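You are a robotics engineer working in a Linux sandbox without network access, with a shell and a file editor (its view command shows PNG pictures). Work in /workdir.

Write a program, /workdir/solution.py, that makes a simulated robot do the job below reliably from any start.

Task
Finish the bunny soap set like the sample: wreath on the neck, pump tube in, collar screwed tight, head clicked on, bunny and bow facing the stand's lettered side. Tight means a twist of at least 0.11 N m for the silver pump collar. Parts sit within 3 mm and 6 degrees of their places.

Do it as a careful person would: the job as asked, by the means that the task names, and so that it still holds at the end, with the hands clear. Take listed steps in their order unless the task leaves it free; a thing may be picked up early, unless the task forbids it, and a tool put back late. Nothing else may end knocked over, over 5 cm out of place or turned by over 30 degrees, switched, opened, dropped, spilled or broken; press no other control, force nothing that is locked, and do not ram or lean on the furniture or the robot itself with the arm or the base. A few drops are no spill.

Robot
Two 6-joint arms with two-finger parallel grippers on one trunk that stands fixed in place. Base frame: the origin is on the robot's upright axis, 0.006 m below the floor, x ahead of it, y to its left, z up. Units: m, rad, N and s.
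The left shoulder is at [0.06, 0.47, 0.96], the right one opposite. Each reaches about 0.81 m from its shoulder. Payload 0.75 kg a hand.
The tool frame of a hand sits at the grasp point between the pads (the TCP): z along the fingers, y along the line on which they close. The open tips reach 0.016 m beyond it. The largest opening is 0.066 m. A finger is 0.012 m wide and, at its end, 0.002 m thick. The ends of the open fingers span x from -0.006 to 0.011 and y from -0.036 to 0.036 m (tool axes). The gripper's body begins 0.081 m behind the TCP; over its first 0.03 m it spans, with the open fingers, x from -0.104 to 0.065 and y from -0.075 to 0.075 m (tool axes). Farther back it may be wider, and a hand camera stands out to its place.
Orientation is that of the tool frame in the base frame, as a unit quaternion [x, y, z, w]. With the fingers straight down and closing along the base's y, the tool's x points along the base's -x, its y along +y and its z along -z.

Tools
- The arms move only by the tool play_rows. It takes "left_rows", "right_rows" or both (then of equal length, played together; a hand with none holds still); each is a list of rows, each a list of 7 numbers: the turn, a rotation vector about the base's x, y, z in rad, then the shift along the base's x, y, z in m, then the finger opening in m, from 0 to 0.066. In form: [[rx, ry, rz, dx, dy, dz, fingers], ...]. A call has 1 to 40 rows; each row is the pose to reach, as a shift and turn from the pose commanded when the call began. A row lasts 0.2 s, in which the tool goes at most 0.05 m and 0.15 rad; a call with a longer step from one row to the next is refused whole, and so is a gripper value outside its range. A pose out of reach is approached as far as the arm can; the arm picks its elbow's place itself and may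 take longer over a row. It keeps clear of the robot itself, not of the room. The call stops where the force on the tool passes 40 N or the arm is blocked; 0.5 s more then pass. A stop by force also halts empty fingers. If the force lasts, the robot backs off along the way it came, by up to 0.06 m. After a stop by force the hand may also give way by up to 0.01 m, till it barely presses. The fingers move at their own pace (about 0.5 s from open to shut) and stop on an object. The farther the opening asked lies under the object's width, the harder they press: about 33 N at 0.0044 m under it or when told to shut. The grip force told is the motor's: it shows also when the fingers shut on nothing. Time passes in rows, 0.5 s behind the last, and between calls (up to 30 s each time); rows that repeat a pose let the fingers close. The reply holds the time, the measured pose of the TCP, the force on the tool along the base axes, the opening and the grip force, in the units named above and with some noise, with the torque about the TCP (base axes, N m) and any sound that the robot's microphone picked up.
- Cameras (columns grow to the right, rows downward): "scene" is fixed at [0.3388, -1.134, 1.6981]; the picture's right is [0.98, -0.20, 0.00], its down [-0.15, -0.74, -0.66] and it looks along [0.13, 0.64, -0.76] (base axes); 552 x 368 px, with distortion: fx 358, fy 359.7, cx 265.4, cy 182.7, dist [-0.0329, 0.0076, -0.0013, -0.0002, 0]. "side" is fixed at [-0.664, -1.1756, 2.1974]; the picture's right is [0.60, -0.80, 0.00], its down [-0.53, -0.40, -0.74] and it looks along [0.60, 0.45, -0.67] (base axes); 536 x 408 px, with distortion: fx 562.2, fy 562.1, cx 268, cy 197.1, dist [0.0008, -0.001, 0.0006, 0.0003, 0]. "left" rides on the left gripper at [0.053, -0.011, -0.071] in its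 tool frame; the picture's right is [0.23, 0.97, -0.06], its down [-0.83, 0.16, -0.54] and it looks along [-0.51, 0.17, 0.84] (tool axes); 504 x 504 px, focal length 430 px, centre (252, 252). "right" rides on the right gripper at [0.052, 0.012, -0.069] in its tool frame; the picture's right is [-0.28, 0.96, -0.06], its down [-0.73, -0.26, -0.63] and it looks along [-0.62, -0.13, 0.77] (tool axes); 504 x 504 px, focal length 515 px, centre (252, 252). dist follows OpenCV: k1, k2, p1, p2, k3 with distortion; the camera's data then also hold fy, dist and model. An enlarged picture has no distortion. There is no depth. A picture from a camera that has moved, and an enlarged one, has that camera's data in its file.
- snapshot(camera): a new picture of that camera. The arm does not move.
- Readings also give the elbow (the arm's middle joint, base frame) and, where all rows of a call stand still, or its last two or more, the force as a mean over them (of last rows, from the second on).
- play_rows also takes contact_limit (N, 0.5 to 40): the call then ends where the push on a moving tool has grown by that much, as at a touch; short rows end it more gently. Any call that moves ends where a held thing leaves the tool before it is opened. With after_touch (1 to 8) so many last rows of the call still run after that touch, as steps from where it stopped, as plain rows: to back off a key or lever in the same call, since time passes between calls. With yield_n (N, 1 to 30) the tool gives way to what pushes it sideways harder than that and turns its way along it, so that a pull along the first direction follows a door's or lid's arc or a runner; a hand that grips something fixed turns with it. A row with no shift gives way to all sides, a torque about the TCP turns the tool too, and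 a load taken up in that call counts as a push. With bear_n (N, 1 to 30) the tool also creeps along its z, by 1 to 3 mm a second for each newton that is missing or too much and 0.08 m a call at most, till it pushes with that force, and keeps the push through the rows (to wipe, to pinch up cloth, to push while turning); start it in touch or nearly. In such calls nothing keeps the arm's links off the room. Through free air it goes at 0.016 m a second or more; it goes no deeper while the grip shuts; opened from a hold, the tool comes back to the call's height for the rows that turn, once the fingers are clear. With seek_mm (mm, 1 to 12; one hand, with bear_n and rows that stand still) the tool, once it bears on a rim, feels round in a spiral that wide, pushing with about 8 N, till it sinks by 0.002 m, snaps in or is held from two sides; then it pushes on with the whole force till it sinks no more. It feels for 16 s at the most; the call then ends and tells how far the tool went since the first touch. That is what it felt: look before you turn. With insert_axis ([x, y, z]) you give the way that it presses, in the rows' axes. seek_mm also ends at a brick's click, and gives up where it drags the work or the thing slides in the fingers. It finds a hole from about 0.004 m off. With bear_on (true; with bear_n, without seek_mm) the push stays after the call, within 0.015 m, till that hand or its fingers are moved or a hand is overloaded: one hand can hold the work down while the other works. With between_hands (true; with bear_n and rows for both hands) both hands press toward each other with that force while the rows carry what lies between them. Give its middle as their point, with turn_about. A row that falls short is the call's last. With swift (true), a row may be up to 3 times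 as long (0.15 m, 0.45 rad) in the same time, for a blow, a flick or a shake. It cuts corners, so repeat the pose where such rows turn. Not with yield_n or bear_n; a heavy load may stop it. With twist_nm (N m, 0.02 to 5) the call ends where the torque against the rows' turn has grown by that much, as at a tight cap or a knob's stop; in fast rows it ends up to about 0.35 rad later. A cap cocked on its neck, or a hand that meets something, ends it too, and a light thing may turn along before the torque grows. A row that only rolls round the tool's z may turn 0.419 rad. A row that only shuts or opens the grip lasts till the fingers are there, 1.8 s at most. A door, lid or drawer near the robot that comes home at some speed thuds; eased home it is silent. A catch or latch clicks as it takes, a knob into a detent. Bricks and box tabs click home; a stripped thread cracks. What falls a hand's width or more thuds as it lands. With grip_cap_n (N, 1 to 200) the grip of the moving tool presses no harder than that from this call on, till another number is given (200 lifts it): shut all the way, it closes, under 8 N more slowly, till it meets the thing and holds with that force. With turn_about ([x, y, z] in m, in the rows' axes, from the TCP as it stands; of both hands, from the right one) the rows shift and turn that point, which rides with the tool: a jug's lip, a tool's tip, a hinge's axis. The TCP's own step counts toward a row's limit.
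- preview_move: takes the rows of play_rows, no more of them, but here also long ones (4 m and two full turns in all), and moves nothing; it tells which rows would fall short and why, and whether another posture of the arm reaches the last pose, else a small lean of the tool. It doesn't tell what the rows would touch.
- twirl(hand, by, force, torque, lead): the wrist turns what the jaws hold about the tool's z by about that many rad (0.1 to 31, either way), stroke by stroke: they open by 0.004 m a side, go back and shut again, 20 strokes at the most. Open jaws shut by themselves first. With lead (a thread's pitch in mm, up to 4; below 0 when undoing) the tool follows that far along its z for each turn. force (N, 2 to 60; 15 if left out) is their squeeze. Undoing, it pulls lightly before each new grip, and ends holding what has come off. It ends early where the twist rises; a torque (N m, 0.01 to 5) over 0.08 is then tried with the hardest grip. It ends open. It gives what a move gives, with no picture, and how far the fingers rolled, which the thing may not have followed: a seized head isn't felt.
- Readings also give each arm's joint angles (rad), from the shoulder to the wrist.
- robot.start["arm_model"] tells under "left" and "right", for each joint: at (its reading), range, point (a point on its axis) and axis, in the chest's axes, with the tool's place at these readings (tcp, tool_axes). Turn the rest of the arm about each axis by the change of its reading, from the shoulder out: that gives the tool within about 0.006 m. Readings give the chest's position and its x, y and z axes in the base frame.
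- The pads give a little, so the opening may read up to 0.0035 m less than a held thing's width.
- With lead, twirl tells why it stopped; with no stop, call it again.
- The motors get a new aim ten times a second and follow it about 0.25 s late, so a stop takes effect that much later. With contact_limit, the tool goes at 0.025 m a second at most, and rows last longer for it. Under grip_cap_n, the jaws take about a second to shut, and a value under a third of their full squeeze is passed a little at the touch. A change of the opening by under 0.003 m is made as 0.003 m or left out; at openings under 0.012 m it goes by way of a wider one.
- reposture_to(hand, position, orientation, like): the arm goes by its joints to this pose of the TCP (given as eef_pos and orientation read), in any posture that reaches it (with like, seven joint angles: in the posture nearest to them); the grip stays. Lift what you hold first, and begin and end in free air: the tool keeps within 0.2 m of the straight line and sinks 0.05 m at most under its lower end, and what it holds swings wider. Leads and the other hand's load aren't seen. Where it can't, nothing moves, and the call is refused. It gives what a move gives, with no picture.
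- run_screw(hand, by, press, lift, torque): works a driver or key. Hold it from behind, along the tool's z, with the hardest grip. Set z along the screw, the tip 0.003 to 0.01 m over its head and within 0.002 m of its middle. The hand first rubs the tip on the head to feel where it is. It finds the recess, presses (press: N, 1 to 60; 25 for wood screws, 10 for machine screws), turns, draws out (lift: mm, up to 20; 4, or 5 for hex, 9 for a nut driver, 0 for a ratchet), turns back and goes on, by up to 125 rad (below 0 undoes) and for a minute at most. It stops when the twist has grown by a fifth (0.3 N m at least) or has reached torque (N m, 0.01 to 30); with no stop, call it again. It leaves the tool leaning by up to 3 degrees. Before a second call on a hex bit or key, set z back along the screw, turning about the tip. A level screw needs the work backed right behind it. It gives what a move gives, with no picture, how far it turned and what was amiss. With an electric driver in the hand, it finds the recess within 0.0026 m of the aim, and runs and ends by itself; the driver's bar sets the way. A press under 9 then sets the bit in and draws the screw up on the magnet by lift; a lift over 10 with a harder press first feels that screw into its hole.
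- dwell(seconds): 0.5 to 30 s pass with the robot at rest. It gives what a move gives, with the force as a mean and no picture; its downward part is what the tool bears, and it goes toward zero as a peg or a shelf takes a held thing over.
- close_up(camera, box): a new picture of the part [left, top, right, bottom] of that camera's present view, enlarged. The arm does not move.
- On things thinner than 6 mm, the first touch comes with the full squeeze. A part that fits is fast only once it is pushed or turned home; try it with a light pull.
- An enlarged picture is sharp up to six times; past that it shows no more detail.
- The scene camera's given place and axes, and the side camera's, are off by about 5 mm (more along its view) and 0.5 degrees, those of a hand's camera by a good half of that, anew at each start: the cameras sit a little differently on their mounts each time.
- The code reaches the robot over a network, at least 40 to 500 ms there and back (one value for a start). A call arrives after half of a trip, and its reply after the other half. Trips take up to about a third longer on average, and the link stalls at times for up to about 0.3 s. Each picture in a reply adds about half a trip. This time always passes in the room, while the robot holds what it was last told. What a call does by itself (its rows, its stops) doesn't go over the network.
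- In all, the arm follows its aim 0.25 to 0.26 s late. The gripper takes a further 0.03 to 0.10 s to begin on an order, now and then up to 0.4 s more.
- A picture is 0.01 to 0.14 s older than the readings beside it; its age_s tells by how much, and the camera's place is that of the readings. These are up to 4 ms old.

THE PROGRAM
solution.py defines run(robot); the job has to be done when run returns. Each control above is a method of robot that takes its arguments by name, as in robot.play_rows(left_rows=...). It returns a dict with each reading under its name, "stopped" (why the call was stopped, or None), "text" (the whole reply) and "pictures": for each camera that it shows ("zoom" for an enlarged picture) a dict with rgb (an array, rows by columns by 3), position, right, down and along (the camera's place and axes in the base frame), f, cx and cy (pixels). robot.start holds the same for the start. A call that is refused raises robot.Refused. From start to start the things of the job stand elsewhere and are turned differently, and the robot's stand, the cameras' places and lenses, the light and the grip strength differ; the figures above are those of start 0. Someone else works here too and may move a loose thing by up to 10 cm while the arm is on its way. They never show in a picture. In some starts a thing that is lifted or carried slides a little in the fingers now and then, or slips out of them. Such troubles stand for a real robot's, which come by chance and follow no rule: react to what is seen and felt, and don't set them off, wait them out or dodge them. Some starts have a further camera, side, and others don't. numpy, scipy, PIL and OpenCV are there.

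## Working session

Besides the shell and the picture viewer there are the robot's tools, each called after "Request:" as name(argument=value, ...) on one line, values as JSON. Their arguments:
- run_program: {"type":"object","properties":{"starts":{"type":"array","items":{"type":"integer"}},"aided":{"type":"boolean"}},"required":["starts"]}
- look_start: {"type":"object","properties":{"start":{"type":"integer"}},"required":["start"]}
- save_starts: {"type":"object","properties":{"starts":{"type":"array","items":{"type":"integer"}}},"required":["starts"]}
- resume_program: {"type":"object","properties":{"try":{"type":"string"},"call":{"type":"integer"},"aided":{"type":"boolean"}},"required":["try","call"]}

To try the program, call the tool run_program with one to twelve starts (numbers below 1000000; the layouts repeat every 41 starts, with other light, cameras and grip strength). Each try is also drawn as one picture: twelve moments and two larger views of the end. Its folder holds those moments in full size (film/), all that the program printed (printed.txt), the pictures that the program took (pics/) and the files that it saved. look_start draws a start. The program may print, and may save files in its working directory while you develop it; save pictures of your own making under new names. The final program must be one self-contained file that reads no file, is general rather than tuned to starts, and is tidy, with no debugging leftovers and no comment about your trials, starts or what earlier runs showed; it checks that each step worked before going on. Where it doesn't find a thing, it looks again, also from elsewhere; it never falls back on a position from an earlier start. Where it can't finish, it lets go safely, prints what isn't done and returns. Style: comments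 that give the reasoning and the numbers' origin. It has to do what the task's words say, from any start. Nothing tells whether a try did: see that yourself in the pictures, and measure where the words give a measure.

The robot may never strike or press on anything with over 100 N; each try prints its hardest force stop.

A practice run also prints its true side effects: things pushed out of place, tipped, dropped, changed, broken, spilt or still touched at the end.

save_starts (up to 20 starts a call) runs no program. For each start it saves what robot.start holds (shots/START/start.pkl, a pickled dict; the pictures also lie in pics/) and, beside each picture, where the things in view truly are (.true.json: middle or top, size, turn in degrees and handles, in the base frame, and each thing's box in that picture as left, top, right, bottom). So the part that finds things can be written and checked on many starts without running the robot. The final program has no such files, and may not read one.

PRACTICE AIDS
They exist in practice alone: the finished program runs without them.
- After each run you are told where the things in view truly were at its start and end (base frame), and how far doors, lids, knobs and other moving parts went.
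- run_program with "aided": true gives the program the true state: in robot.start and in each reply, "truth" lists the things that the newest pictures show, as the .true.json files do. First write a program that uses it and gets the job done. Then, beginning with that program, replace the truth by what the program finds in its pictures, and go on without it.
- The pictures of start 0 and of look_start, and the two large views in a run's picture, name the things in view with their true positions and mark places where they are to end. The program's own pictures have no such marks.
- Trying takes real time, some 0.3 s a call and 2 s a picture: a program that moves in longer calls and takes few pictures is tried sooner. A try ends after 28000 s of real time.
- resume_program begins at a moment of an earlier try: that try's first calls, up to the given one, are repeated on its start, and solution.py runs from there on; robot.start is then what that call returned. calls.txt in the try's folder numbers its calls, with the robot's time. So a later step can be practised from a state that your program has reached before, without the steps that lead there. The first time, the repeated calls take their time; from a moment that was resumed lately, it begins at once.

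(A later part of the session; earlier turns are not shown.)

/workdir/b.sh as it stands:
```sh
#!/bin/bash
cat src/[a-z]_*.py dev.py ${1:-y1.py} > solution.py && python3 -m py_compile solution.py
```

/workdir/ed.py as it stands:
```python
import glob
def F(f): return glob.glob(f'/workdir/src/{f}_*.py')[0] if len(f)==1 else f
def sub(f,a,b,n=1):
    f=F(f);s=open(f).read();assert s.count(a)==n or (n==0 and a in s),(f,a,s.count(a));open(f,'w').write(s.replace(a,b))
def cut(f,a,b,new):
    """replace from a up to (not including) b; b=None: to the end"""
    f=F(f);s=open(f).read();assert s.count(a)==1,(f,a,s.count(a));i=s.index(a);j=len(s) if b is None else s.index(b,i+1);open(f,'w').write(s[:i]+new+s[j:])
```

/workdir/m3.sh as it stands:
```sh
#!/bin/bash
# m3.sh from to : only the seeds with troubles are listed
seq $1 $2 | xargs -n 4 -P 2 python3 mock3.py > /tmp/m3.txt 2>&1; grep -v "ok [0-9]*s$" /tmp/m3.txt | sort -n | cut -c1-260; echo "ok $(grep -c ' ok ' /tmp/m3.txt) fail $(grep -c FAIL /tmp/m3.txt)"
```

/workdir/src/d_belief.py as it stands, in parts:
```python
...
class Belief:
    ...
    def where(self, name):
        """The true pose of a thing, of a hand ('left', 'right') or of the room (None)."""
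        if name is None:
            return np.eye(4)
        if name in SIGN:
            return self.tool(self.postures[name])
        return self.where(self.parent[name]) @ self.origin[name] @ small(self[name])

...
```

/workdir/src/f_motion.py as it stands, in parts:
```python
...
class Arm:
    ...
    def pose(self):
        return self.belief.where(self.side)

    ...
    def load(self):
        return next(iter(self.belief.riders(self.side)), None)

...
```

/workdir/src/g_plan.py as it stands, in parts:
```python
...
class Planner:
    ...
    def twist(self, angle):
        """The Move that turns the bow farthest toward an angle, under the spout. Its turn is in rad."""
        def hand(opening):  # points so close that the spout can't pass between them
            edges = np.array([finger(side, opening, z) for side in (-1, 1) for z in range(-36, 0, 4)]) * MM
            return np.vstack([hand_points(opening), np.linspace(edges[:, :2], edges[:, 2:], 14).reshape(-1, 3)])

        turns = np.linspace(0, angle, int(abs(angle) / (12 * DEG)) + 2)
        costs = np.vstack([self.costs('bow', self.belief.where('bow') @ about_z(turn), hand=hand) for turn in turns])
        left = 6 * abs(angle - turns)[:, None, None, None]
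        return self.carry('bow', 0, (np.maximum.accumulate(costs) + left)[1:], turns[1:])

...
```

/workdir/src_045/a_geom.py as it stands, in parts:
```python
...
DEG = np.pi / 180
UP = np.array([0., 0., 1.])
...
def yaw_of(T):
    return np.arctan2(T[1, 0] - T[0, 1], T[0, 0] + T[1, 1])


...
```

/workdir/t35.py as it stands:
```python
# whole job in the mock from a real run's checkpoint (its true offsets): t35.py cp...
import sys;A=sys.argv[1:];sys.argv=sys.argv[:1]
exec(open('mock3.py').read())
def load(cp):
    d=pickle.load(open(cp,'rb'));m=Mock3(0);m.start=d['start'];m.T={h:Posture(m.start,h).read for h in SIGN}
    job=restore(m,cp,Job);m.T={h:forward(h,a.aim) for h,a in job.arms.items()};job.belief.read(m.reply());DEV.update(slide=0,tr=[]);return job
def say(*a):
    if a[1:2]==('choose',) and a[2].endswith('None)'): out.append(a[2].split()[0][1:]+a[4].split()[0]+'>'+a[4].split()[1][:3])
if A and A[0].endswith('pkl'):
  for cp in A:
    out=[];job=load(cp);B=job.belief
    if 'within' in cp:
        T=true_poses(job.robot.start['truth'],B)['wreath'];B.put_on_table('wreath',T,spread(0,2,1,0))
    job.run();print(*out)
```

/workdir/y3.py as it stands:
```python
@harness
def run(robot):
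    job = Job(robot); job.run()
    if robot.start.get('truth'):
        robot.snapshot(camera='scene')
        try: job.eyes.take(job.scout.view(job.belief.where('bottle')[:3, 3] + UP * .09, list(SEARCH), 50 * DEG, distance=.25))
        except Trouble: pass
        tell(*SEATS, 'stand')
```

```bash
cd /workdir && sed -n '246,300p' runs/050_start66/dev.txt | grep -v " step \|fit" | cut -c1-130; python3 - <<'E'
import pickle,numpy as np
d=pickle.load(open('/workdir/runs/050_start66/log.pkl','rb'))
for k in range(70,96):
    l=d['log'][k];r=l[2]
    if 'right_joint angles' in r: print(k+484,l[0],np.round(r['right_joint angles'],2))
E
sed -n 1,78p src/c_kin.py
```

```text
551 twist 0 right 270 12 0 7.3
551 > grasp (right bow right/h270/p12/t0.0/c7.3)
552 . r [278.8  17.7 970.7] F 5 14 2 T -0.01 o 30.1 0  
553 . r [278.5  16.4 988.9] F -4 -12 -3 T 0.09 o 30.1 0  
554 . r [278.   14.6 986. ] F -5 -9 -3 T -0.04 o 30.1 0  
555 . r [289.4  14.  985.8] F -5 -8 -3 T -0.01 o 30.1 0  
556 . r [291.2  16.7 975.1] F 6 12 1 T 0.03 o 30.1 0  
558 . r [289.5  17.8 967.2] F 4 8 1 T 0.04 o 30.1 0  
559 . r [290.2  17.8 963.7] F -1 0 2 T 0.06 o 30.1 0  
561 . r [290.7  17.5 963.5] F 1 2 2 T 0.03 o 30.1 0  
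561 trim 0.9 1 0.5 q3 1.13
562 . r [290.9  17.  957.8] F 2 1 3 T 0.05 o 30.1 0  
563 . r [292.5  15.6 949.3] F -1 -2 2 T -0.01 o 30.1 0  
564 . r [292.5  17.9 943.8] F 1 1 4 T 0.03 o 30.1 0  
565 . r [291.7  16.5 936.6] F 0 -1 2 T 0.04 o 30.1 0  
566 . r [291.3  17.5 930.4] F 0 1 2 T 0.06 o 30.1 0  
567 . r [290.5  18.  924.4] F 1 0 2 T 0.03 o 30.1 0  
568 . r [290.7  16.7 915.4] F 2 2 2 T 0.05 o 30.1 0  
568 < sink ([293.7  12.5 913.8]) = -0.0007796
569 . r [291.2  16.5 915.1] F 1 1 2 T 0.03 o 23.8 8 {'grip_cap_n': 6} 
570 . r [291.2  16.5 915.1] F 0 1 1 T -0.03 o 23.8 8 {'grip_cap_n': 8} 
571 . r [291.9  17.8 918.2] F -4 -8 -1 T -0.01 o 23.8 9  
572 . r [288.2  29.1 910.4] F -4 -12 2 T 0.03 o 24.0 8  
573 . r [288.4  25.3 908.8] F 6 13 7 T 0.03 o 24.0 8  
573 > release (right bottle)
574 . r [287.4  24.3 905.3] F 5 13 2 T 0.01 o 30.9 0  
574 > recover (out of the right arm's reach)
575 . r [ 323.  -353.6 1034. ] F 6 2 2 T -0.03 o 30.9 0  
576 . r [ 331.5 -354.3 1039.1] F -4 -2 -3 T -0.03 o 30.9 0  
576 < choose (bottle stand) = (left/h195/p0/t0/c0.0 stand)
577 . r [225.   11.4 874.6] F -1 -7 0 T 0.08 o 30.9 0  
578 . r [223.8  14.  875.3] F 2 6 -3 T -0.04 o 30.9 0  
579 . r [222.5  15.  874.8] F 1 5 -3 T -0.06 o 66.0 0  
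579 < view ([291.5  21.2 841.7] (bottle wreath tube collar bow head) 1.222 0) = right
554 play_rows [1.11 0.52 0.   1.08 0.11 1.4  2.38]
555 play_rows [1.08 0.55 0.   1.04 0.14 1.41 2.54]
556 play_rows [1.06 0.54 0.   1.09 0.18 1.35 2.52]
558 play_rows [1.06 0.54 0.   1.12 0.19 1.32 2.5 ]
559 play_rows [1.06 0.54 0.   1.13 0.19 1.3  2.49]
561 play_rows [1.06 0.54 0.   1.13 0.19 1.3  2.49]
562 play_rows [1.06 0.54 0.   1.14 0.19 1.29 2.49]
563 play_rows [1.06 0.55 0.   1.16 0.19 1.27 2.49]
564 play_rows [1.06 0.56 0.   1.17 0.19 1.25 2.49]
565 play_rows [1.06 0.56 0.   1.18 0.19 1.24 2.48]
566 play_rows [1.06 0.57 0.   1.19 0.19 1.22 2.48]
567 play_rows [1.06 0.57 0.   1.21 0.19 1.2  2.49]
568 play_rows [1.06 0.57 0.   1.24 0.19 1.17 2.48]
569 play_rows [1.06 0.57 0.   1.24 0.2  1.17 2.47]
570 play_rows [1.06 0.57 0.   1.24 0.2  1.17 2.47]
571 play_rows [1.06 0.58 0.   1.22 0.2  1.18 2.47]
572 play_rows [ 1.16  0.93  0.    0.58 -0.04  1.76  2.57]
573 play_rows [ 1.16  0.92  0.    0.61 -0.05  1.76  2.6 ]
574 play_rows [ 1.16  0.92  0.    0.62 -0.05  1.75  2.61]
575 play_rows [ 0.37 -0.29  0.    1.96  0.07  1.38 -0.01]
576 play_rows [ 0.36 -0.22  0.    1.88  0.06  1.46 -0.02]
577 play_rows [ 1.44  0.5   0.    1.61 -0.7   0.91  1.61]
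578 play_rows [ 1.44  0.5   0.    1.61 -0.7   0.9   1.61]
579 play_rows [ 1.44  0.5   0.    1.61 -0.7   0.89  1.62]


# ----------------------------------------------------------------------------------------------
# The arms' geometry (from robot.start['arm_model'])
# ----------------------------------------------------------------------------------------------

SIGN = {'left': -1, 'right': 1}  # the left arm counts its rolls the other way
OTHER = {'left': 'right', 'right': 'left'}
SHOULDER = {side: np.array([.06, -sign * .47, .96]) for side, sign in SIGN.items()}
UPPER_ARM, CRANK, FOREARM, HAND = .30594, .1974, .3, .2
# The joints' ranges less a margin. The elbow and the wrist also stay clear of their straight
# positions, where a small step of the tool needs a large one of the joints.
LOWEST = np.array([-1.2, -.9, .56, -1.9, .3, -2.95])
HIGHEST = np.array([1.75, 1.19, 2.6, 1.9, 2.14, 2.95])
MARGINS = np.array([(1, 1, .35, 1, 1, .6), (1, .2, 1, 1, .3, .6)])  # their relative sizes, below and above


def links(side, q):
    """The elbow's and the wrist's place, and the tool's pose, at the joint angles q."""
    s = SIGN[side]
    out = np.array([np.cos(q[0]), s * np.sin(q[0]), 0])
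    elbow = SHOULDER[side] + UPPER_ARM * (out * np.sin(q[1] + CRANK) + UP * np.cos(q[1] + CRANK))
    R = rot((0, 0, s * q[0])) @ rot((0, q[1] + q[2], 0))
    wrist = elbow + FOREARM * R[:, 2]
    R = R @ rot((0, 0, s * q[3])) @ rot((0, q[4], 0)) @ rot((0, 0, s * q[5]))
    return elbow, wrist, pose(wrist + HAND * R[:, 2], R)


def excess(q):
    """How far joint angles reach into each of those margins (rad), and the elbow into the unseen
    room beside the robot."""
    angles = q * [1, 1, 1, 1, np.sign(q[4]), 1]
    beside = -UPPER_ARM * np.sin(q[1] + CRANK) * np.sin(q[0])
    return np.append([LOWEST - angles, angles - HIGHEST] / MARGINS, (beside - .025) / .1)


def forward(side, q):
    return links(side, q)[2]


def inverse(side, T, bent=1):
    """The joint angles that give the tool's pose T, with the elbow up and the wrist bent down (1)
    or up (-1); None if it is too far."""
    s = SIGN[side]
    wrist = T[:3, 3] - HAND * T[:3, 2] - SHOULDER[side]
    reach, heading = norm(wrist), np.arctan2(wrist[1], wrist[0])
    if not .1 < reach < UPPER_ARM + FOREARM:
        return None
    bend = np.arccos((reach ** 2 - UPPER_ARM ** 2 - FOREARM ** 2) / (2 * UPPER_ARM * FOREARM))
    lean = np.arccos(wrist[2] / reach) - np.arctan2(FOREARM * np.sin(bend), UPPER_ARM + FOREARM * np.cos(bend))
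    R = (rot((0, 0, heading)) @ rot((0, lean + bend, 0))).T @ T[:3, :3]
    return np.array([s * heading, lean - CRANK, bend + CRANK, s * np.arctan2(bent * R[1, 2], bent * R[0, 2]),
                     bent * tilt_of(R), s * np.arctan2(bent * R[2, 1], -bent * R[2, 0])])


def arm_jacobian(side, q):
    T = forward(side, q)
    return np.transpose([apart(T, forward(side, q + step)) / 1e-5 for step in np.eye(6) * 1e-5])


class Posture:
    """What a reply tells of one arm."""

    def __init__(self, reply, side):
        self.side = side
        self.q = np.delete(np.array(reply[side + '_joint angles'], float), 2)  # the third is a dummy
        self.update(pose(reply[side + '_eef_pos'], Rotation.from_quat(reply[side + '_orientation']).as_matrix()))
        self.opening, self.squeeze = reply[side + '_opening'], reply[side + '_gripper_force']
        self.force, self.torque = np.array(reply[side + '_contact_force']), np.array(reply[side + '_wrist_torque'])

    def update(self, read):
        self.read = read
        self.finer = inv(forward(self.side, self.q)) @ read  # the pose is read finer than the joints


def camera_pose(picture):
    axes = np.transpose([picture['right'], picture['down'], picture['along']])
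    return pose(picture['position'], Rotation.from_matrix(axes).as_matrix())
```

```bash
cd /workdir && cat > /tmp/e.py <<'E'
from ed import *
cut('g', "        turns = np.linspace(0, angle, int(abs(angle) / (12 * DEG)) + 2)", "        left = 6", '''        T, turns = self.belief.where('bow'), np.linspace(0, angle, int(abs(angle) / (12 * DEG)) + 2)
        level = [pose(T[:3, 3], UP * (yaw_of(T) + turn)) for turn in turns[1:]]
        costs = np.vstack([self.costs('bow', S, hand=hand) for S in [T] + level])
''')
E
PYTHONPATH=. python3 /tmp/e.py; export OMP_NUM_THREADS=1; ./b.sh y3.py; python3 t36.py bow 2>&1 | cut -c1-150 | tail -20 & ./m3.sh 1000 1011; wait
```

```text
Traceback (most recent call last):
  File "/workdir/t36.py", line 13, in <module>
    B.loosen('bow',spread(),ang*DEG);t=time.time();r=job.try_to('x',job.look_over);print(cp[14:16],*out,f'{time.time()-t:.0f}s',round(job.askew('bow')
    ~~~~~~~~^^^^^^^^^^^^^^^^^^^^^^^^
  File "/workdir/src/d_belief.py", line 146, in loosen
    self.put(name, parent, lambda: self.between(parent, name) @ jump)
    ~~~~~~~~^^^^^^^^^^^^^^^^^^^^^^^^^^^^^^^^^^^^^^^^^^^^^^^^^^^^^^^^^
  File "/workdir/src/d_belief.py", line 122, in put
    T, slot = function(), self.slots[name]
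              ~~~~~~~~^^
  File "/workdir/src/d_belief.py", line 146, in <lambda>
    self.put(name, parent, lambda: self.between(parent, name) @ jump)
                                   ~~~~~~~~~~~~~~~~~~~~~~~~~~~^~~~~~
ValueError: matmul: Input operand 1 does not have enough dimensions (has 0, gufunc core with signature (n?,k),(k,m?)->(n?,m?) requires 1)
1001 L2 ok 44s x311 | collar:out of right arm's reach@_g>glide x2;
1009 L10 ok 27s x328 | SW-bend_wrist x1;
1011 L12 ok 45s x385 | soap:out of right arm's reach@_g>glide x1;
ok 12 fail 0
```

```bash
cd /workdir && sed -i "s/B.loosen('bow',spread(),ang\*DEG)/B.loosen('bow',spread(),about_z(ang*DEG))/" t36.py; export OMP_NUM_THREADS=1; (python3 t36.py bow 2>&1 | cut -c1-150 | tail -22 > /tmp/a.txt) & python3 t36.py 2>&1 | cut -c1-170 | tail -40; wait; cat /tmp/a.txt
```

```text
61 [260.  23.] -107 ok 7s (left/h0/p-12/t0/c1.3 
61 [289. 226.] 90 ok 9s (left/h0/p0/t0/c1.3 
61 [428. 109.] -5 ok 9s (left/h0/p-12/t0/c6.5 
61 [417. 131.] 4 ok 14s (left/h0/p24/t255/c7.2 (left/h0/p-12/t0/c0.3 
62 [512. 256.] 35 ok 7s (left/h0/p-36/t0/c4.9 
62 [349.  45.] -111 ok 8s (left/h0/p-12/t0/c0.2 
62 [362.  78.] -111 ok 8s (left/h0/p-12/t0/c0.2 
62 [314. 271.] 128 ok 8s (left/h0/p-12/t0/c2.3 
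62 [314. 246.] 135 FAIL 18s  x: no way to take the fallen bottle to its place
62 [409.  77.] -81 ok 8s (left/h0/p-12/t0/c0.2 
63 [446. 282.] 52 ok 9s (left/h0/p-12/t0/c0.2 
63 [316. 271.] 121 ok 9s (left/h0/p-12/t0/c1.6 
63 [343.  63.] -102 ok 8s (left/h0/p-12/t0/c0.2 
63 [322. 312.] 110 ok 10s (left/h0/p-12/t0/c1.4 
63 [303.  89.] -126 ok 9s (left/h0/p-12/t0/c0.2 
63 [282. 250.] 142 FAIL 22s  x: no way to take the fallen bottle to its place
64 [411. 297.] 62 ok 10s (left/h0/p-12/t0/c0.2 
64 [286. 295.] 118 ok 9s (left/h0/p0/t0/c1.7 
64 [403. 262.] 58 ok 8s (left/h0/p-24/t0/c0.7 
64 [337. 276.] 97 ok 8s (left/h0/p-12/t0/c1.1 
64 [303. 257.] 119 ok 9s (left/h0/p-12/t0/c1.7 
64 [304. 263.] 117 ok 9s (left/h0/p-12/t0/c1.6 
65 [399. 223.] 69 ok 11s (left/h0/p-24/t0/c0.6 
65 [427. 223.] 55 ok 9s (left/h0/p-24/t0/c0.6 
65 [282. 221.] 132 FAIL 18s  x: no way to take the fallen bottle to its place
65 [324. 230.] 112 ok 8s (left/h0/p0/t0/c0.5 
65 [460. 158.] 16 FAIL 20s  x: no way to take the fallen bottle to its place
65 [395. 222.] 71 ok 10s (left/h0/p-24/t0/c0.6 
66 [404. 276.] 59 ok 12s (left/h0/p-48/t0/c20.1 
66 [459. 247.] 31 ok 9s (left/h0/p-12/t0/c0.2 
66 [449. 144.] -19 ok 10s (left/h0/p-12/t0/c4.9 
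66 [458. 257.] 35 ok 9s (left/h0/p-12/t0/c0.2 
66 [324.  85.] -103 ok 9s (left/h0/p-12/t0/c0.2 
66 [476. 184.] 2 ok 10s (left/h0/p-12/t0/c0.2 
67 [415. 267.] 9 ok 10s (left/h0/p-12/t0/c0.2 
67 [406. 339.] 45 ok 10s (left/h0/p-12/t0/c0.2 
67 [423. 265.] 8 ok 9s (left/h0/p-12/t0/c0.2 
67 [276. 118.] -108 ok 12s (left/h0/p-12/t0/c0.8 
67 [313. 359.] 93 ok 15s (left/h0/p36/t45/c4.4 (left/h0/p-12/t0/c0.7 
67 [387. 336.] 51 ok 10s (left/h0/p-12/t0/c0.2 
62  -6:l180/-24>-6 c16  3s  0
62  -51:l0/24>-51 c16  3s  0
x: out of place: bow
62  173:l180/36>58 c30  115:l0/-36>12 c26  104:r90/-48>12 c25  9s  92
63  -8:l180/-12>-8 c14  3s  0
63  -77:l0/36>-77 c21  4s  0
x: out of place: bow
63  93:r270/48>12 c29  81:r270/60>12 c35  70:l0/-48>12 cinf  9s  70
64  -7:l180/-12>-7 c14  3s  0
64  -154:l270/36>-83 c25  -71:l0/36>-71 c15  6s  0
x: out of place: bow
64  91:r90/-36>11 c25  80:r90/-48>11 c23  68:l0/-48>11 cinf  8s  68
65  -6:r0/-24>-6 c15  4s  0
65  -111:l90/-36>-22 c24  -89:l180/-48>-11 c25  -78:l0/36>-78 c19  8s  0
x: out of place: bow
65  35:l0/-48>12 cinf  3s  35
66  -7:l0/0>-7 c13  4s  0
66  -143:l270/24>-107 c20  -36:l0/12>-36 c11  8s  0
66  111:l270/0>44 c20  67:l270/0>11 c16  55:l180/-24>55 c13  10s  0
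67  -8:l0/12>-8 c13  4s  0
67  -80:l90/-48>-80 c17  4s  0
67  148:l0/-24>23 c30  125:l90/0>68 c19  57:l180/-24>57 c13  11s  0
```

```bash
cd /workdir && ./b.sh y3.py && cp -r src src_051 && cat y3.py && cat src/e_vision.py
```

```text
@harness
def run(robot):
    job = Job(robot); job.run()
    if robot.start.get('truth'):
        robot.snapshot(camera='scene')
        try: job.eyes.take(job.scout.view(job.belief.where('bottle')[:3, 3] + UP * .09, list(SEARCH), 50 * DEG, distance=.25))
        except Trouble: pass
        tell(*SEATS, 'stand')


# ----------------------------------------------------------------------------------------------
# Matching a shape's outline to the edges in a picture
# ----------------------------------------------------------------------------------------------

class Picture:
    """A hand camera's picture. `free` is 1 where the hand's own fingers are not. What is derived
    from it is large, and kept only for the pictures used last."""

    def __init__(self, rgb, f, centre, posture, free):
        self.rgb, self.f, self.centre, self.posture, self.free = rgb, f, np.array(centre), posture, free

    def reduced(self, factor):
        """A smaller copy, in steps of a half octave."""
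        steps = np.clip(np.round(-2 * np.log2(factor)), 0, 7)
        return self.resized(round(len(self.rgb) * 2 ** (-steps / 2))) if steps else self

    @lru_cache(6)
    def resized(self, side):
        rgb, free = (cv2.resize(a, (side, side), interpolation=cv2.INTER_AREA) for a in (self.rgb, self.free * 255))
        k = side / len(self.rgb)
        return Picture(rgb, self.f * k, self.centre * k, self.posture, free // 253)

    def pixels(self, points):
        return points[..., :2] / np.maximum(points[..., 2:], .004) * self.f + self.centre - .5

    def shows(self, pixels):
        x, y = np.clip(np.round(pixels).astype(int), 0, len(self.free) - 1).T
        return (self.free[y, x] > 0) & (pixels > 2).all(1) & (pixels < len(self.free) - 3).all(1)

    @property
    @lru_cache(5)
    def smooth(self):
        return cv2.GaussianBlur(np.float32(self.rgb), (0, 0), .8)

    @property
    @lru_cache(5)
    def edges(self):
        return edge_field(self.smooth) * self.free[..., None]

    def slide(self, pixels, normals, weights, reach, due):
        """The agreement of an outline with the edges, for each shift of up to `reach` pixels. If
        less than the `due` weight is in view, the rest counts as not agreeing."""
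        field = np.pad(np.dstack([self.edges, self.free]), ((2 * reach,) * 2,) * 2 + ((0, 0),))
        windows = np.lib.stride_tricks.sliding_window_view(field, (2 * reach + 1,) * 2, (0, 1))
        corner = np.round(pixels).astype(int) + reach
        near = np.flatnonzero(((corner >= 0) & (corner < len(windows))).all(1))
        wanted = np.float32(np.c_[doubled(normals), np.ones(len(pixels))] * weights[:, None])
        sums = sum(np.einsum('nc,ncij->cij', wanted[k], windows[corner[k, 1], corner[k, 0]])
                   for k in np.array_split(near, 1 + reach ** 2 // 500))  # in batches, to save memory
        return (sums[0] + sums[1]) / np.maximum(sums[2], max(.7 * sums[2].max(), due))

    def agreement(self, pixels, normals, weights):
        """About 0.9 where the whole outline lies on sharp edges, 0 on chance ones; and the weight in view."""
        agreed = np.sum(sample(self.edges, pixels[None])[0] * doubled(normals), 1)
        weights = weights * self.shows(pixels)
        return agreed @ weights / max(weights.sum(), 1e-6), weights.sum()

    def agreements(self, points, shifts, normals, weights):
        """The same for many shifted copies of an outline, given in the camera's axes."""
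        x, y, z = (np.add.outer(a, b, dtype=np.float32) for a, b in zip(shifts.T, points.T))
        k, (cx, cy) = np.float32(self.f) / z, np.float32(self.centre - .5)
        found = cv2.remap(self.edges, x * k + cx, y * k + cy, cv2.INTER_LINEAR).reshape(len(shifts), -1)
        return found @ np.float32(doubled(normals) * weights[:, None]).ravel() / weights.sum()

    def offsets(self, pixels, normals, reach):
        """How far along each normal the likeliest edge lies, and whether there is one."""
        steps = np.arange(-2.5 * reach - 2, 2.5 * reach + 2.01, .5)
        lines = pixels[:, None] + normals[:, None] * steps[:, None]
        beside = 1.5 * normals[:, None, ::-1] * [1, -1]
        colours = sum(sample(self.smooth, lines + k * beside, cv2.INTER_CUBIC) for k in (-1, 0, 1)) / 3
        rise = norm(colours[:, 2:] - colours[:, :-2], axis=2)
        a, b, c = rise[:, :-2], rise[:, 1:-1], rise[:, 2:]
        peak = (b > a) & (b >= c) & (b > 2.5)  # grey levels a pixel: just over the grain
        offset = steps[2:-2] + peak * .25 * (c - a) / np.maximum(2 * b - a - c, 1e-6)
        likely = peak * np.minimum(b, 20) * np.exp(-.5 * (offset / reach) ** 2)
        return offset[np.arange(len(pixels)), likely.argmax(1)], likely.max(1) > 0


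def sample(image, pixels, method=cv2.INTER_LINEAR):
    return cv2.remap(image, np.float32(pixels), None, method, borderMode=cv2.BORDER_REPLICATE)


def doubled(normals):
    """Directions with their angle doubled, so that dark-to-light and light-to-dark count alike."""
    x, y = normals.T
    return np.c_[x * x - y * y, 2 * x * y]


def edge_field(image):
    """Thinned colour edges as doubled directions. Their strength levels off from 6 grey levels a
    pixel on: white on white has to count nearly as much as white on the dark table."""
    field = np.zeros((*image.shape[:2], 2), np.float32)
    for colour in np.moveaxis(image, 2, 0):
        gx, gy = cv2.Sobel(colour, -1, 1, 0, scale=1 / 8), cv2.Sobel(colour, -1, 0, 1, scale=1 / 8)
        field += np.dstack([gx * gx - gy * gy, 2 * gx * gy])
    power, angle = norm(field, axis=2), np.arctan2(field[..., 1], field[..., 0]) / 2
    grid, across = np.dstack(np.indices(power.shape, np.float32)[::-1]), np.dstack([np.cos(angle), np.sin(angle)])
    ridge = (power >= sample(power, grid + across)) & (power >= sample(power, grid - across))
    return 3 * cv2.GaussianBlur(field * (ridge / (power + 36))[..., None], (0, 0), 1.2)


Fit = namedtuple('Fit', 'score shown change covariance')


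class Sighting:
    """A shape as a camera should see it: at pose T in the camera's axes, `mm` metres to its
    millimetre, behind some (shape, pose) blockers. A `change` is a turn, a shift and a growth."""

    def __init__(self, shape, T, mm, blockers=()):
        self.shape, self.T, self.mm, self.blockers = shape, T, mm, blockers

    def outline(self, count, change=np.zeros(7)):
        eye = inv(stepped(self.T, change[:6]))[:3, 3] / self.mm
        points, tangents, weights = self.shape.outline(eye, count)
        seen = ~self.shape.hides(points, eye) & ~self.blocked(points, change)
        return points[seen], tangents[seen], weights[seen]

    def blocked(self, points, change=np.zeros(7)):
        hidden, points = np.zeros(len(points), bool), moved(stepped(self.T, change[:6]), points * self.mm)
        for shape, T in self.blockers:
            hidden |= shape.hides(moved(inv(T), points) / self.mm, inv(T)[:3, 3] / self.mm)
        return hidden

    def project(self, picture, outline, change=np.zeros(7)):
        """Pixels and normals of the outline, and how the pixels move with a further change."""
        T = stepped(self.T, change[:6])
        arms = outline[0] @ T[:3, :3].T * self.mm * (1 + change[6])
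        points, tangents = arms + T[:3, 3], outline[1] @ T[:3, :3].T
        depth = np.maximum(points[:, 2:], .004)
        flat = points[:, :2] / depth
        normals = unit(tangents[:, :2] - flat * tangents[:, 2:])[:, ::-1] * [-1, 1]
        shift = np.dstack([np.tile(np.eye(2), (len(flat), 1, 1)), -flat]) * picture.f / depth[..., None]
        motion = np.dstack([np.cross(arms[:, None], shift), shift, shift @ arms[..., None]])
        return picture.pixels(points), normals, motion

    def guesses(self, picture, outline, C):
        """The changes, out of the covariance C, that lay the outline on most edges."""
        pixels, normals, motion = self.project(picture, outline)
        shown = picture.shows(pixels)
        shown |= ~shown.any()  # a sliver may have been lost in reducing the picture
        G = motion[shown].mean(0)
        S = G @ C @ G.T + np.eye(2)
        reach = int(min(3.3 * np.sqrt(np.linalg.eigvalsh(S)[1]), 110))
        shifts = np.dstack(np.mgrid[-reach:reach + 1, -reach:reach + 1][::-1])
        unlikely = .006 * np.sum(shifts @ inv(S) * shifts, 2)
        # Sliding covers the shift in the picture. What else can happen to the outline is drawn by lot.
        rest = C - C @ G.T @ inv(S) @ G @ C
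        J = np.einsum('ni,nij->nj', normals, motion)[shown]
        count = int(min(12 * np.mean(np.sum(J @ rest * J, 1)), 150))
        draws = np.random.default_rng(0).standard_normal((count, 7)) @ np.linalg.cholesky(rest).T * 1.2
        found, due = [], outline[2][shown].sum()
        for change in [np.zeros(7), *draws]:
            turned = self.outline(180, change) if norm(change[:3]) > .2 else outline
            scores = picture.slide(*self.project(picture, turned, change)[:2], turned[2], reach, due) - unlikely
            change[3:5] += np.linalg.solve(G[:, 3:5], shifts.reshape(-1, 2)[scores.argmax()])
            found.append((scores.max(), change))
        return [change for _, change in sorted(found, key=lambda f: -f[0])[:3 + count // 15]]

    def refine(self, stages, change, C):
        """Draws the outline onto the nearest edges, in ever finer (picture, reach) stages."""
        drawn = np.inf
        for picture, reach in stages:
            if norm(change[:3] - drawn) > DEG:  # a round body's rim doesn't turn with it
                outline, drawn = self.outline(320, change), change[:3]
                if len(outline[0]) < 8:
                    return Fit(0, 0, change, C)
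            pixels, normals, motion = self.project(picture, outline, change)
            offsets, found = picture.offsets(pixels, normals, reach)
            weights = outline[2] * picture.shows(pixels)
            # Neighbours err together: the outline counts as 25 points, each good to half a pixel.
            weights = weights * found / (1 + (2 * offsets / reach) ** 2) ** 1.5 * 100 / max(weights.sum(), 80)
            J = np.einsum('ni,nij->nj', normals, motion)
            after = inv(J.T * weights @ J + inv(C))
            change = change + after @ (J.T @ (weights * offsets) - inv(C) @ change)
        scores = [picture.agreement(*self.project(picture, outline, change)[:2], outline[2])
                  for picture, _ in stages[2:4]]
        return Fit(*np.mean(scores, 0), change, after)

    def match(self, picture, C):
        """The best Fit; None if too little of the shape is in view. Hiding what doesn't agree
        behind a finger must not pay, so a fit counts by how much of it shows."""
        outline = self.outline(180)
        pixels = self.project(picture, outline)[0]
        shown = picture.shows(pixels)
        if shown.sum() < 14 or self.T[2, 3] < 0:
            return None
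        per_mm = picture.f * self.mm / moved(self.T, outline[0][shown].mean(0) * self.mm)[2]
        coarse = np.clip(40 / norm(pixels[shown].std(0)), 1 / per_mm, 2 / per_mm)
        fine = min(1, 5 / per_mm)  # the shapes are not known better than a fifth of a millimetre
        stages = [(picture.reduced(factor), reach) for factor, reach in
                  [(coarse, 2.5), (coarse, 2), (coarse, 1.5), (np.sqrt(coarse * fine), 1.5), (fine, 1.5), (fine, 1.2)]]
        fits = [self.refine(stages, guess, C) for guess in self.guesses(stages[0][0], outline, C)]
        most = max(1, *(fit.shown for fit in fits))
        merits = [fit.score * np.sqrt(fit.shown / most) - .003 * fit.change @ inv(C) @ fit.change for fit in fits]
        return fits[np.argmax(merits)]


class Eyes:
    """Takes the hand cameras' pictures and feeds what they show to the belief."""

    SIDE = 504  # pixels
    # What one picture can be off by however well it matches: turn, shift, growth.
    FLOOR = np.diag(np.square([.006, .006, .006, .1 * MM, .1 * MM, .15 * MM, .003]))
    FAINT, CLEAR = .35, .48  # agreements over those of chance edges, and of an outline that half fits

    def __init__(self, robot, belief):
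        self.robot, self.belief = robot, belief
        self.f = {side: robot.start['pictures'][side]['f'] for side in SIGN}

    def frame(self, side, opening, f=None, centre=(SIDE / 2, SIDE / 2)):
        """An empty picture that knows where the fingers are in it."""
        picture = Picture(None, f or self.f[side], centre, self.belief.postures[side],
                          np.ones((self.SIDE, self.SIDE), np.uint8))
        to_camera = inv(self.belief.mount(side))
        for which in (-1, 1):
            tip, middle, root = (np.array(finger(which, opening, z, .5)) for z in (16.6, -30, -60))
            for corners in [(tip, middle), (middle, root, root + (14, 0, 16))]:  # a bulge near the root
                pixels = picture.pixels(moved(to_camera, np.vstack(corners) * MM))
                cv2.fillConvexPoly(picture.free, cv2.convexHull(np.int32(np.round(pixels))), 0)
        return picture

    def take(self, side, box=None):
        if box is None:
            shot = self.robot.snapshot(camera=side)['pictures'][side]
        else:
            shot = self.robot.close_up(camera=side, box=box)['pictures']['zoom']
        posture = self.belief.postures[side]
        posture.update(camera_pose(shot) @ inv(self.belief.mounts[side]))  # the arm settles after its reply
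        picture = self.frame(side, posture.opening, shot['f'], (shot['cx'], shot['cy']))
        picture.rgb = np.asarray(shot['rgb'])
        return picture

    def mosaic(self, side):
        """The whole view at twice the resolution, from four enlarged quarters."""
        def joined(left, right):  # each has its own exposure
            gain = np.float32(np.median((left[:, -1] + 1.) / (right[:, 0] + 1.), 0) ** .5)
            return np.hstack([left / gain, right * gain]).swapaxes(0, 1)

        half = self.SIDE // 2
        rows = [[self.take(side, [x, y, x + half, y + half]) for x in (0, half)] for y in (0, half)]
        rgb = joined(*[joined(left.rgb, right.rgb) for left, right in rows])
        free = np.block([[quarter.free for quarter in row] for row in rows])
        first = rows[0][0]
        return Picture(np.ascontiguousarray(rgb + .5, np.uint16), first.f, first.centre, first.posture, free)

    def close_up(self, side, *names, margin=8 * MM):
        """A picture enlarged round what is in view of these things."""
        frame = self.frame(side, self.belief.postures[side].opening)
        corners = []
        for name in names:
            sighting = self.sighting(name, self.belief.camera(frame.posture))
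            pixels = sighting.project(frame, sighting.outline(180))[0]
            corners += [pixels[frame.shows(pixels)] + sign * margin * frame.f / norm(sighting.T[:3, 3])
                        for sign in (-1, 1)]
        corners = np.vstack(corners)
        half = int(max(np.ptp(corners, axis=0).max() / 2, self.SIDE / 12)) if len(corners) else self.SIDE
        if half > self.SIDE / 3:
            return self.take(side)
        x, y = np.clip((corners.min(0) + corners.max(0)) / 2, half, self.SIDE - half).astype(int).tolist()
        return self.take(side, [x - half, y - half, x + half, y + half])

    def shape(self, name, whole):
        """The whole of a thing includes all that rides on it."""
        belief = self.belief
        if not whole or not belief.riders(name):
            return SHAPES[name]
        poses = {part: belief.between(name, part) for part in belief.family(name)}
        return Shape.joined(*[(SHAPES[part], pose(T[:3, 3] / belief.mm, T[:3, :3])) for part, T in poses.items()])

    def sighting(self, name, camera, whole=False):
        belief = self.belief
        own = belief.family(name) if whole else [name]
        seen = {other: inv(camera) @ belief.where(other) for other in belief.parent}
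        middles = {other: moved(T, SHAPES[other].middle * belief.mm) for other, T in seen.items()}
        cones = {other: SHAPES[other].radius * belief.mm / norm(middle) for other, middle in middles.items()}
        blockers = [(SHAPES[other], T) for other, T in seen.items() if other not in own
                    and norm(unit(middles[other]) - unit(middles[name])) < cones[other] + cones[name]]
        return Sighting(self.shape(name, whole), seen[name], belief.mm, blockers)

    def learn(self, picture, sighting, predict, least):
        """Matches a sighting; predict() gives its pose and size from the belief. Returns the
        agreement, or 0 if it doesn't fit."""
        def change():
            T, mm = predict()
            return np.r_[apart(sighting.T, T), mm / sighting.mm - 1]

        slope = self.belief.slope(change)
        stale = picture.posture is not self.belief.postures[picture.posture.side]  # its flex is forgotten
        before = slope @ self.belief.P @ slope.T + self.FLOOR + stale * np.diag(np.r_[spread(0, 0, .6, .6), 0] ** 2)
        fit = sighting.match(picture, before)
        # 40 is far out in a chi-square of 7: the thing has moved, or this is something else.
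        if not fit or fit.score < least or fit.change @ inv(before) @ fit.change > 40:
            return 0
        self.belief.correct(slope, before, fit.change, fit.covariance)
        return fit.score

    def measure(self, picture, name, whole=False):
        belief = self.belief
        return self.learn(picture, self.sighting(name, belief.camera(picture.posture), whole),
                          lambda: (inv(belief.camera(picture.posture)) @ belief.where(name), belief.mm), self.FAINT)

    def share(self, picture, name, whole=True):
        """How much of a thing's outline is in view, of what lies over its foot."""
        sighting = self.sighting(name, self.belief.camera(picture.posture), whole)
        outline = Sighting(sighting.shape, sighting.T, sighting.mm).outline(180)
        seen = picture.shows(sighting.project(picture, outline)[0]) & ~sighting.blocked(outline[0])
        return np.average(seen, weights=outline[2] * (outline[0][:, 2] >= 0))

    def measure_fingers(self, picture):
        """The fingers in their own camera's picture tell how that camera sits on the hand."""
        side, belief = picture.posture.side, self.belief
        whole = Picture(picture.rgb, picture.f, picture.centre, picture.posture, np.ones_like(picture.free))
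        sighting = Sighting(finger_shape(picture.posture.opening), inv(belief.mount(side)), MM)
        return self.learn(whole, sighting, lambda: (inv(belief.mount(side)), MM), .4)

    def look(self, side, *names, jolts=(), margin=8 * MM):
        """Measures things in a new picture, and returns the agreement of those that show. A round
        body still fits when its spout has swung aside. So the picture is read again for each jolt (a
        list of loosenings), and such a reading counts if clearly more of the outlines agree."""
        picture, calm, readings = self.close_up(side, *names, margin=margin), self.belief.save(), []
        for jolt in [[], *jolts]:
            self.belief.restore(calm)
            for loosening in jolt:
                self.belief.loosen(*loosening)
            seen = {name: score for name in names if (score := self.measure(picture, name))}
            merit = sum((score - self.FAINT) * self.share(picture, name, whole=False) for name, score in seen.items())
            readings.append((merit - .03 * np.sqrt(len(names)) * bool(jolt), seen, self.belief.save()))
        _, seen, state = max(readings, key=lambda reading: reading[0])
        self.belief.restore(state)
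        return seen

    def bunny(self, picture):
        """How far round the bottle the bunny is from the believed front; None if it doesn't show.
        Its outline is slid round the belly until there is tan just inside and white just outside."""
        sighting = self.sighting('bottle', self.belief.camera(picture.posture))
        rim = np.linspace(BUNNY[:-1], BUNNY[1:], 4)[1:3].reshape(-1, 2)
        outward = np.tile(unit(np.diff(BUNNY, axis=0))[:, ::-1] * [-1, 1], (2, 1))
        angles = np.arange(-180, 180) * DEG
        tans = []
        for around, z in ((rim - .7 * outward).T, (rim + .7 * outward).T):
            points = on_belly(around + 29 * angles[:, None], z + 0 * angles[:, None])
            pixels = picture.pixels(moved(sighting.T, points * sighting.mm))
            colours = sample(picture.smooth, pixels)
            tans.append((colours[..., 0] - colours[..., 2]) / (colours.sum(2) + 30))
        points, pixels = points.reshape(-1, 3), pixels.reshape(-1, 2)
        facing = np.sum(unit(inv(sighting.T)[:3, 3] / sighting.mm - points) * unit(points * [1, 1, 0]), 1)
        seen = ((facing > .2) & picture.shows(pixels) & ~sighting.blocked(points)).reshape(len(angles), -1)
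        scores = np.sum(np.tanh((tans[0] - tans[1]) / .04) * seen, 1) / np.maximum(seen.sum(1), .7 * len(rim))
        if scores.max() < .3:
            return None
        return np.angle(np.maximum(scores - .8 * scores.max(), 0) @ np.exp(1j * angles))
```

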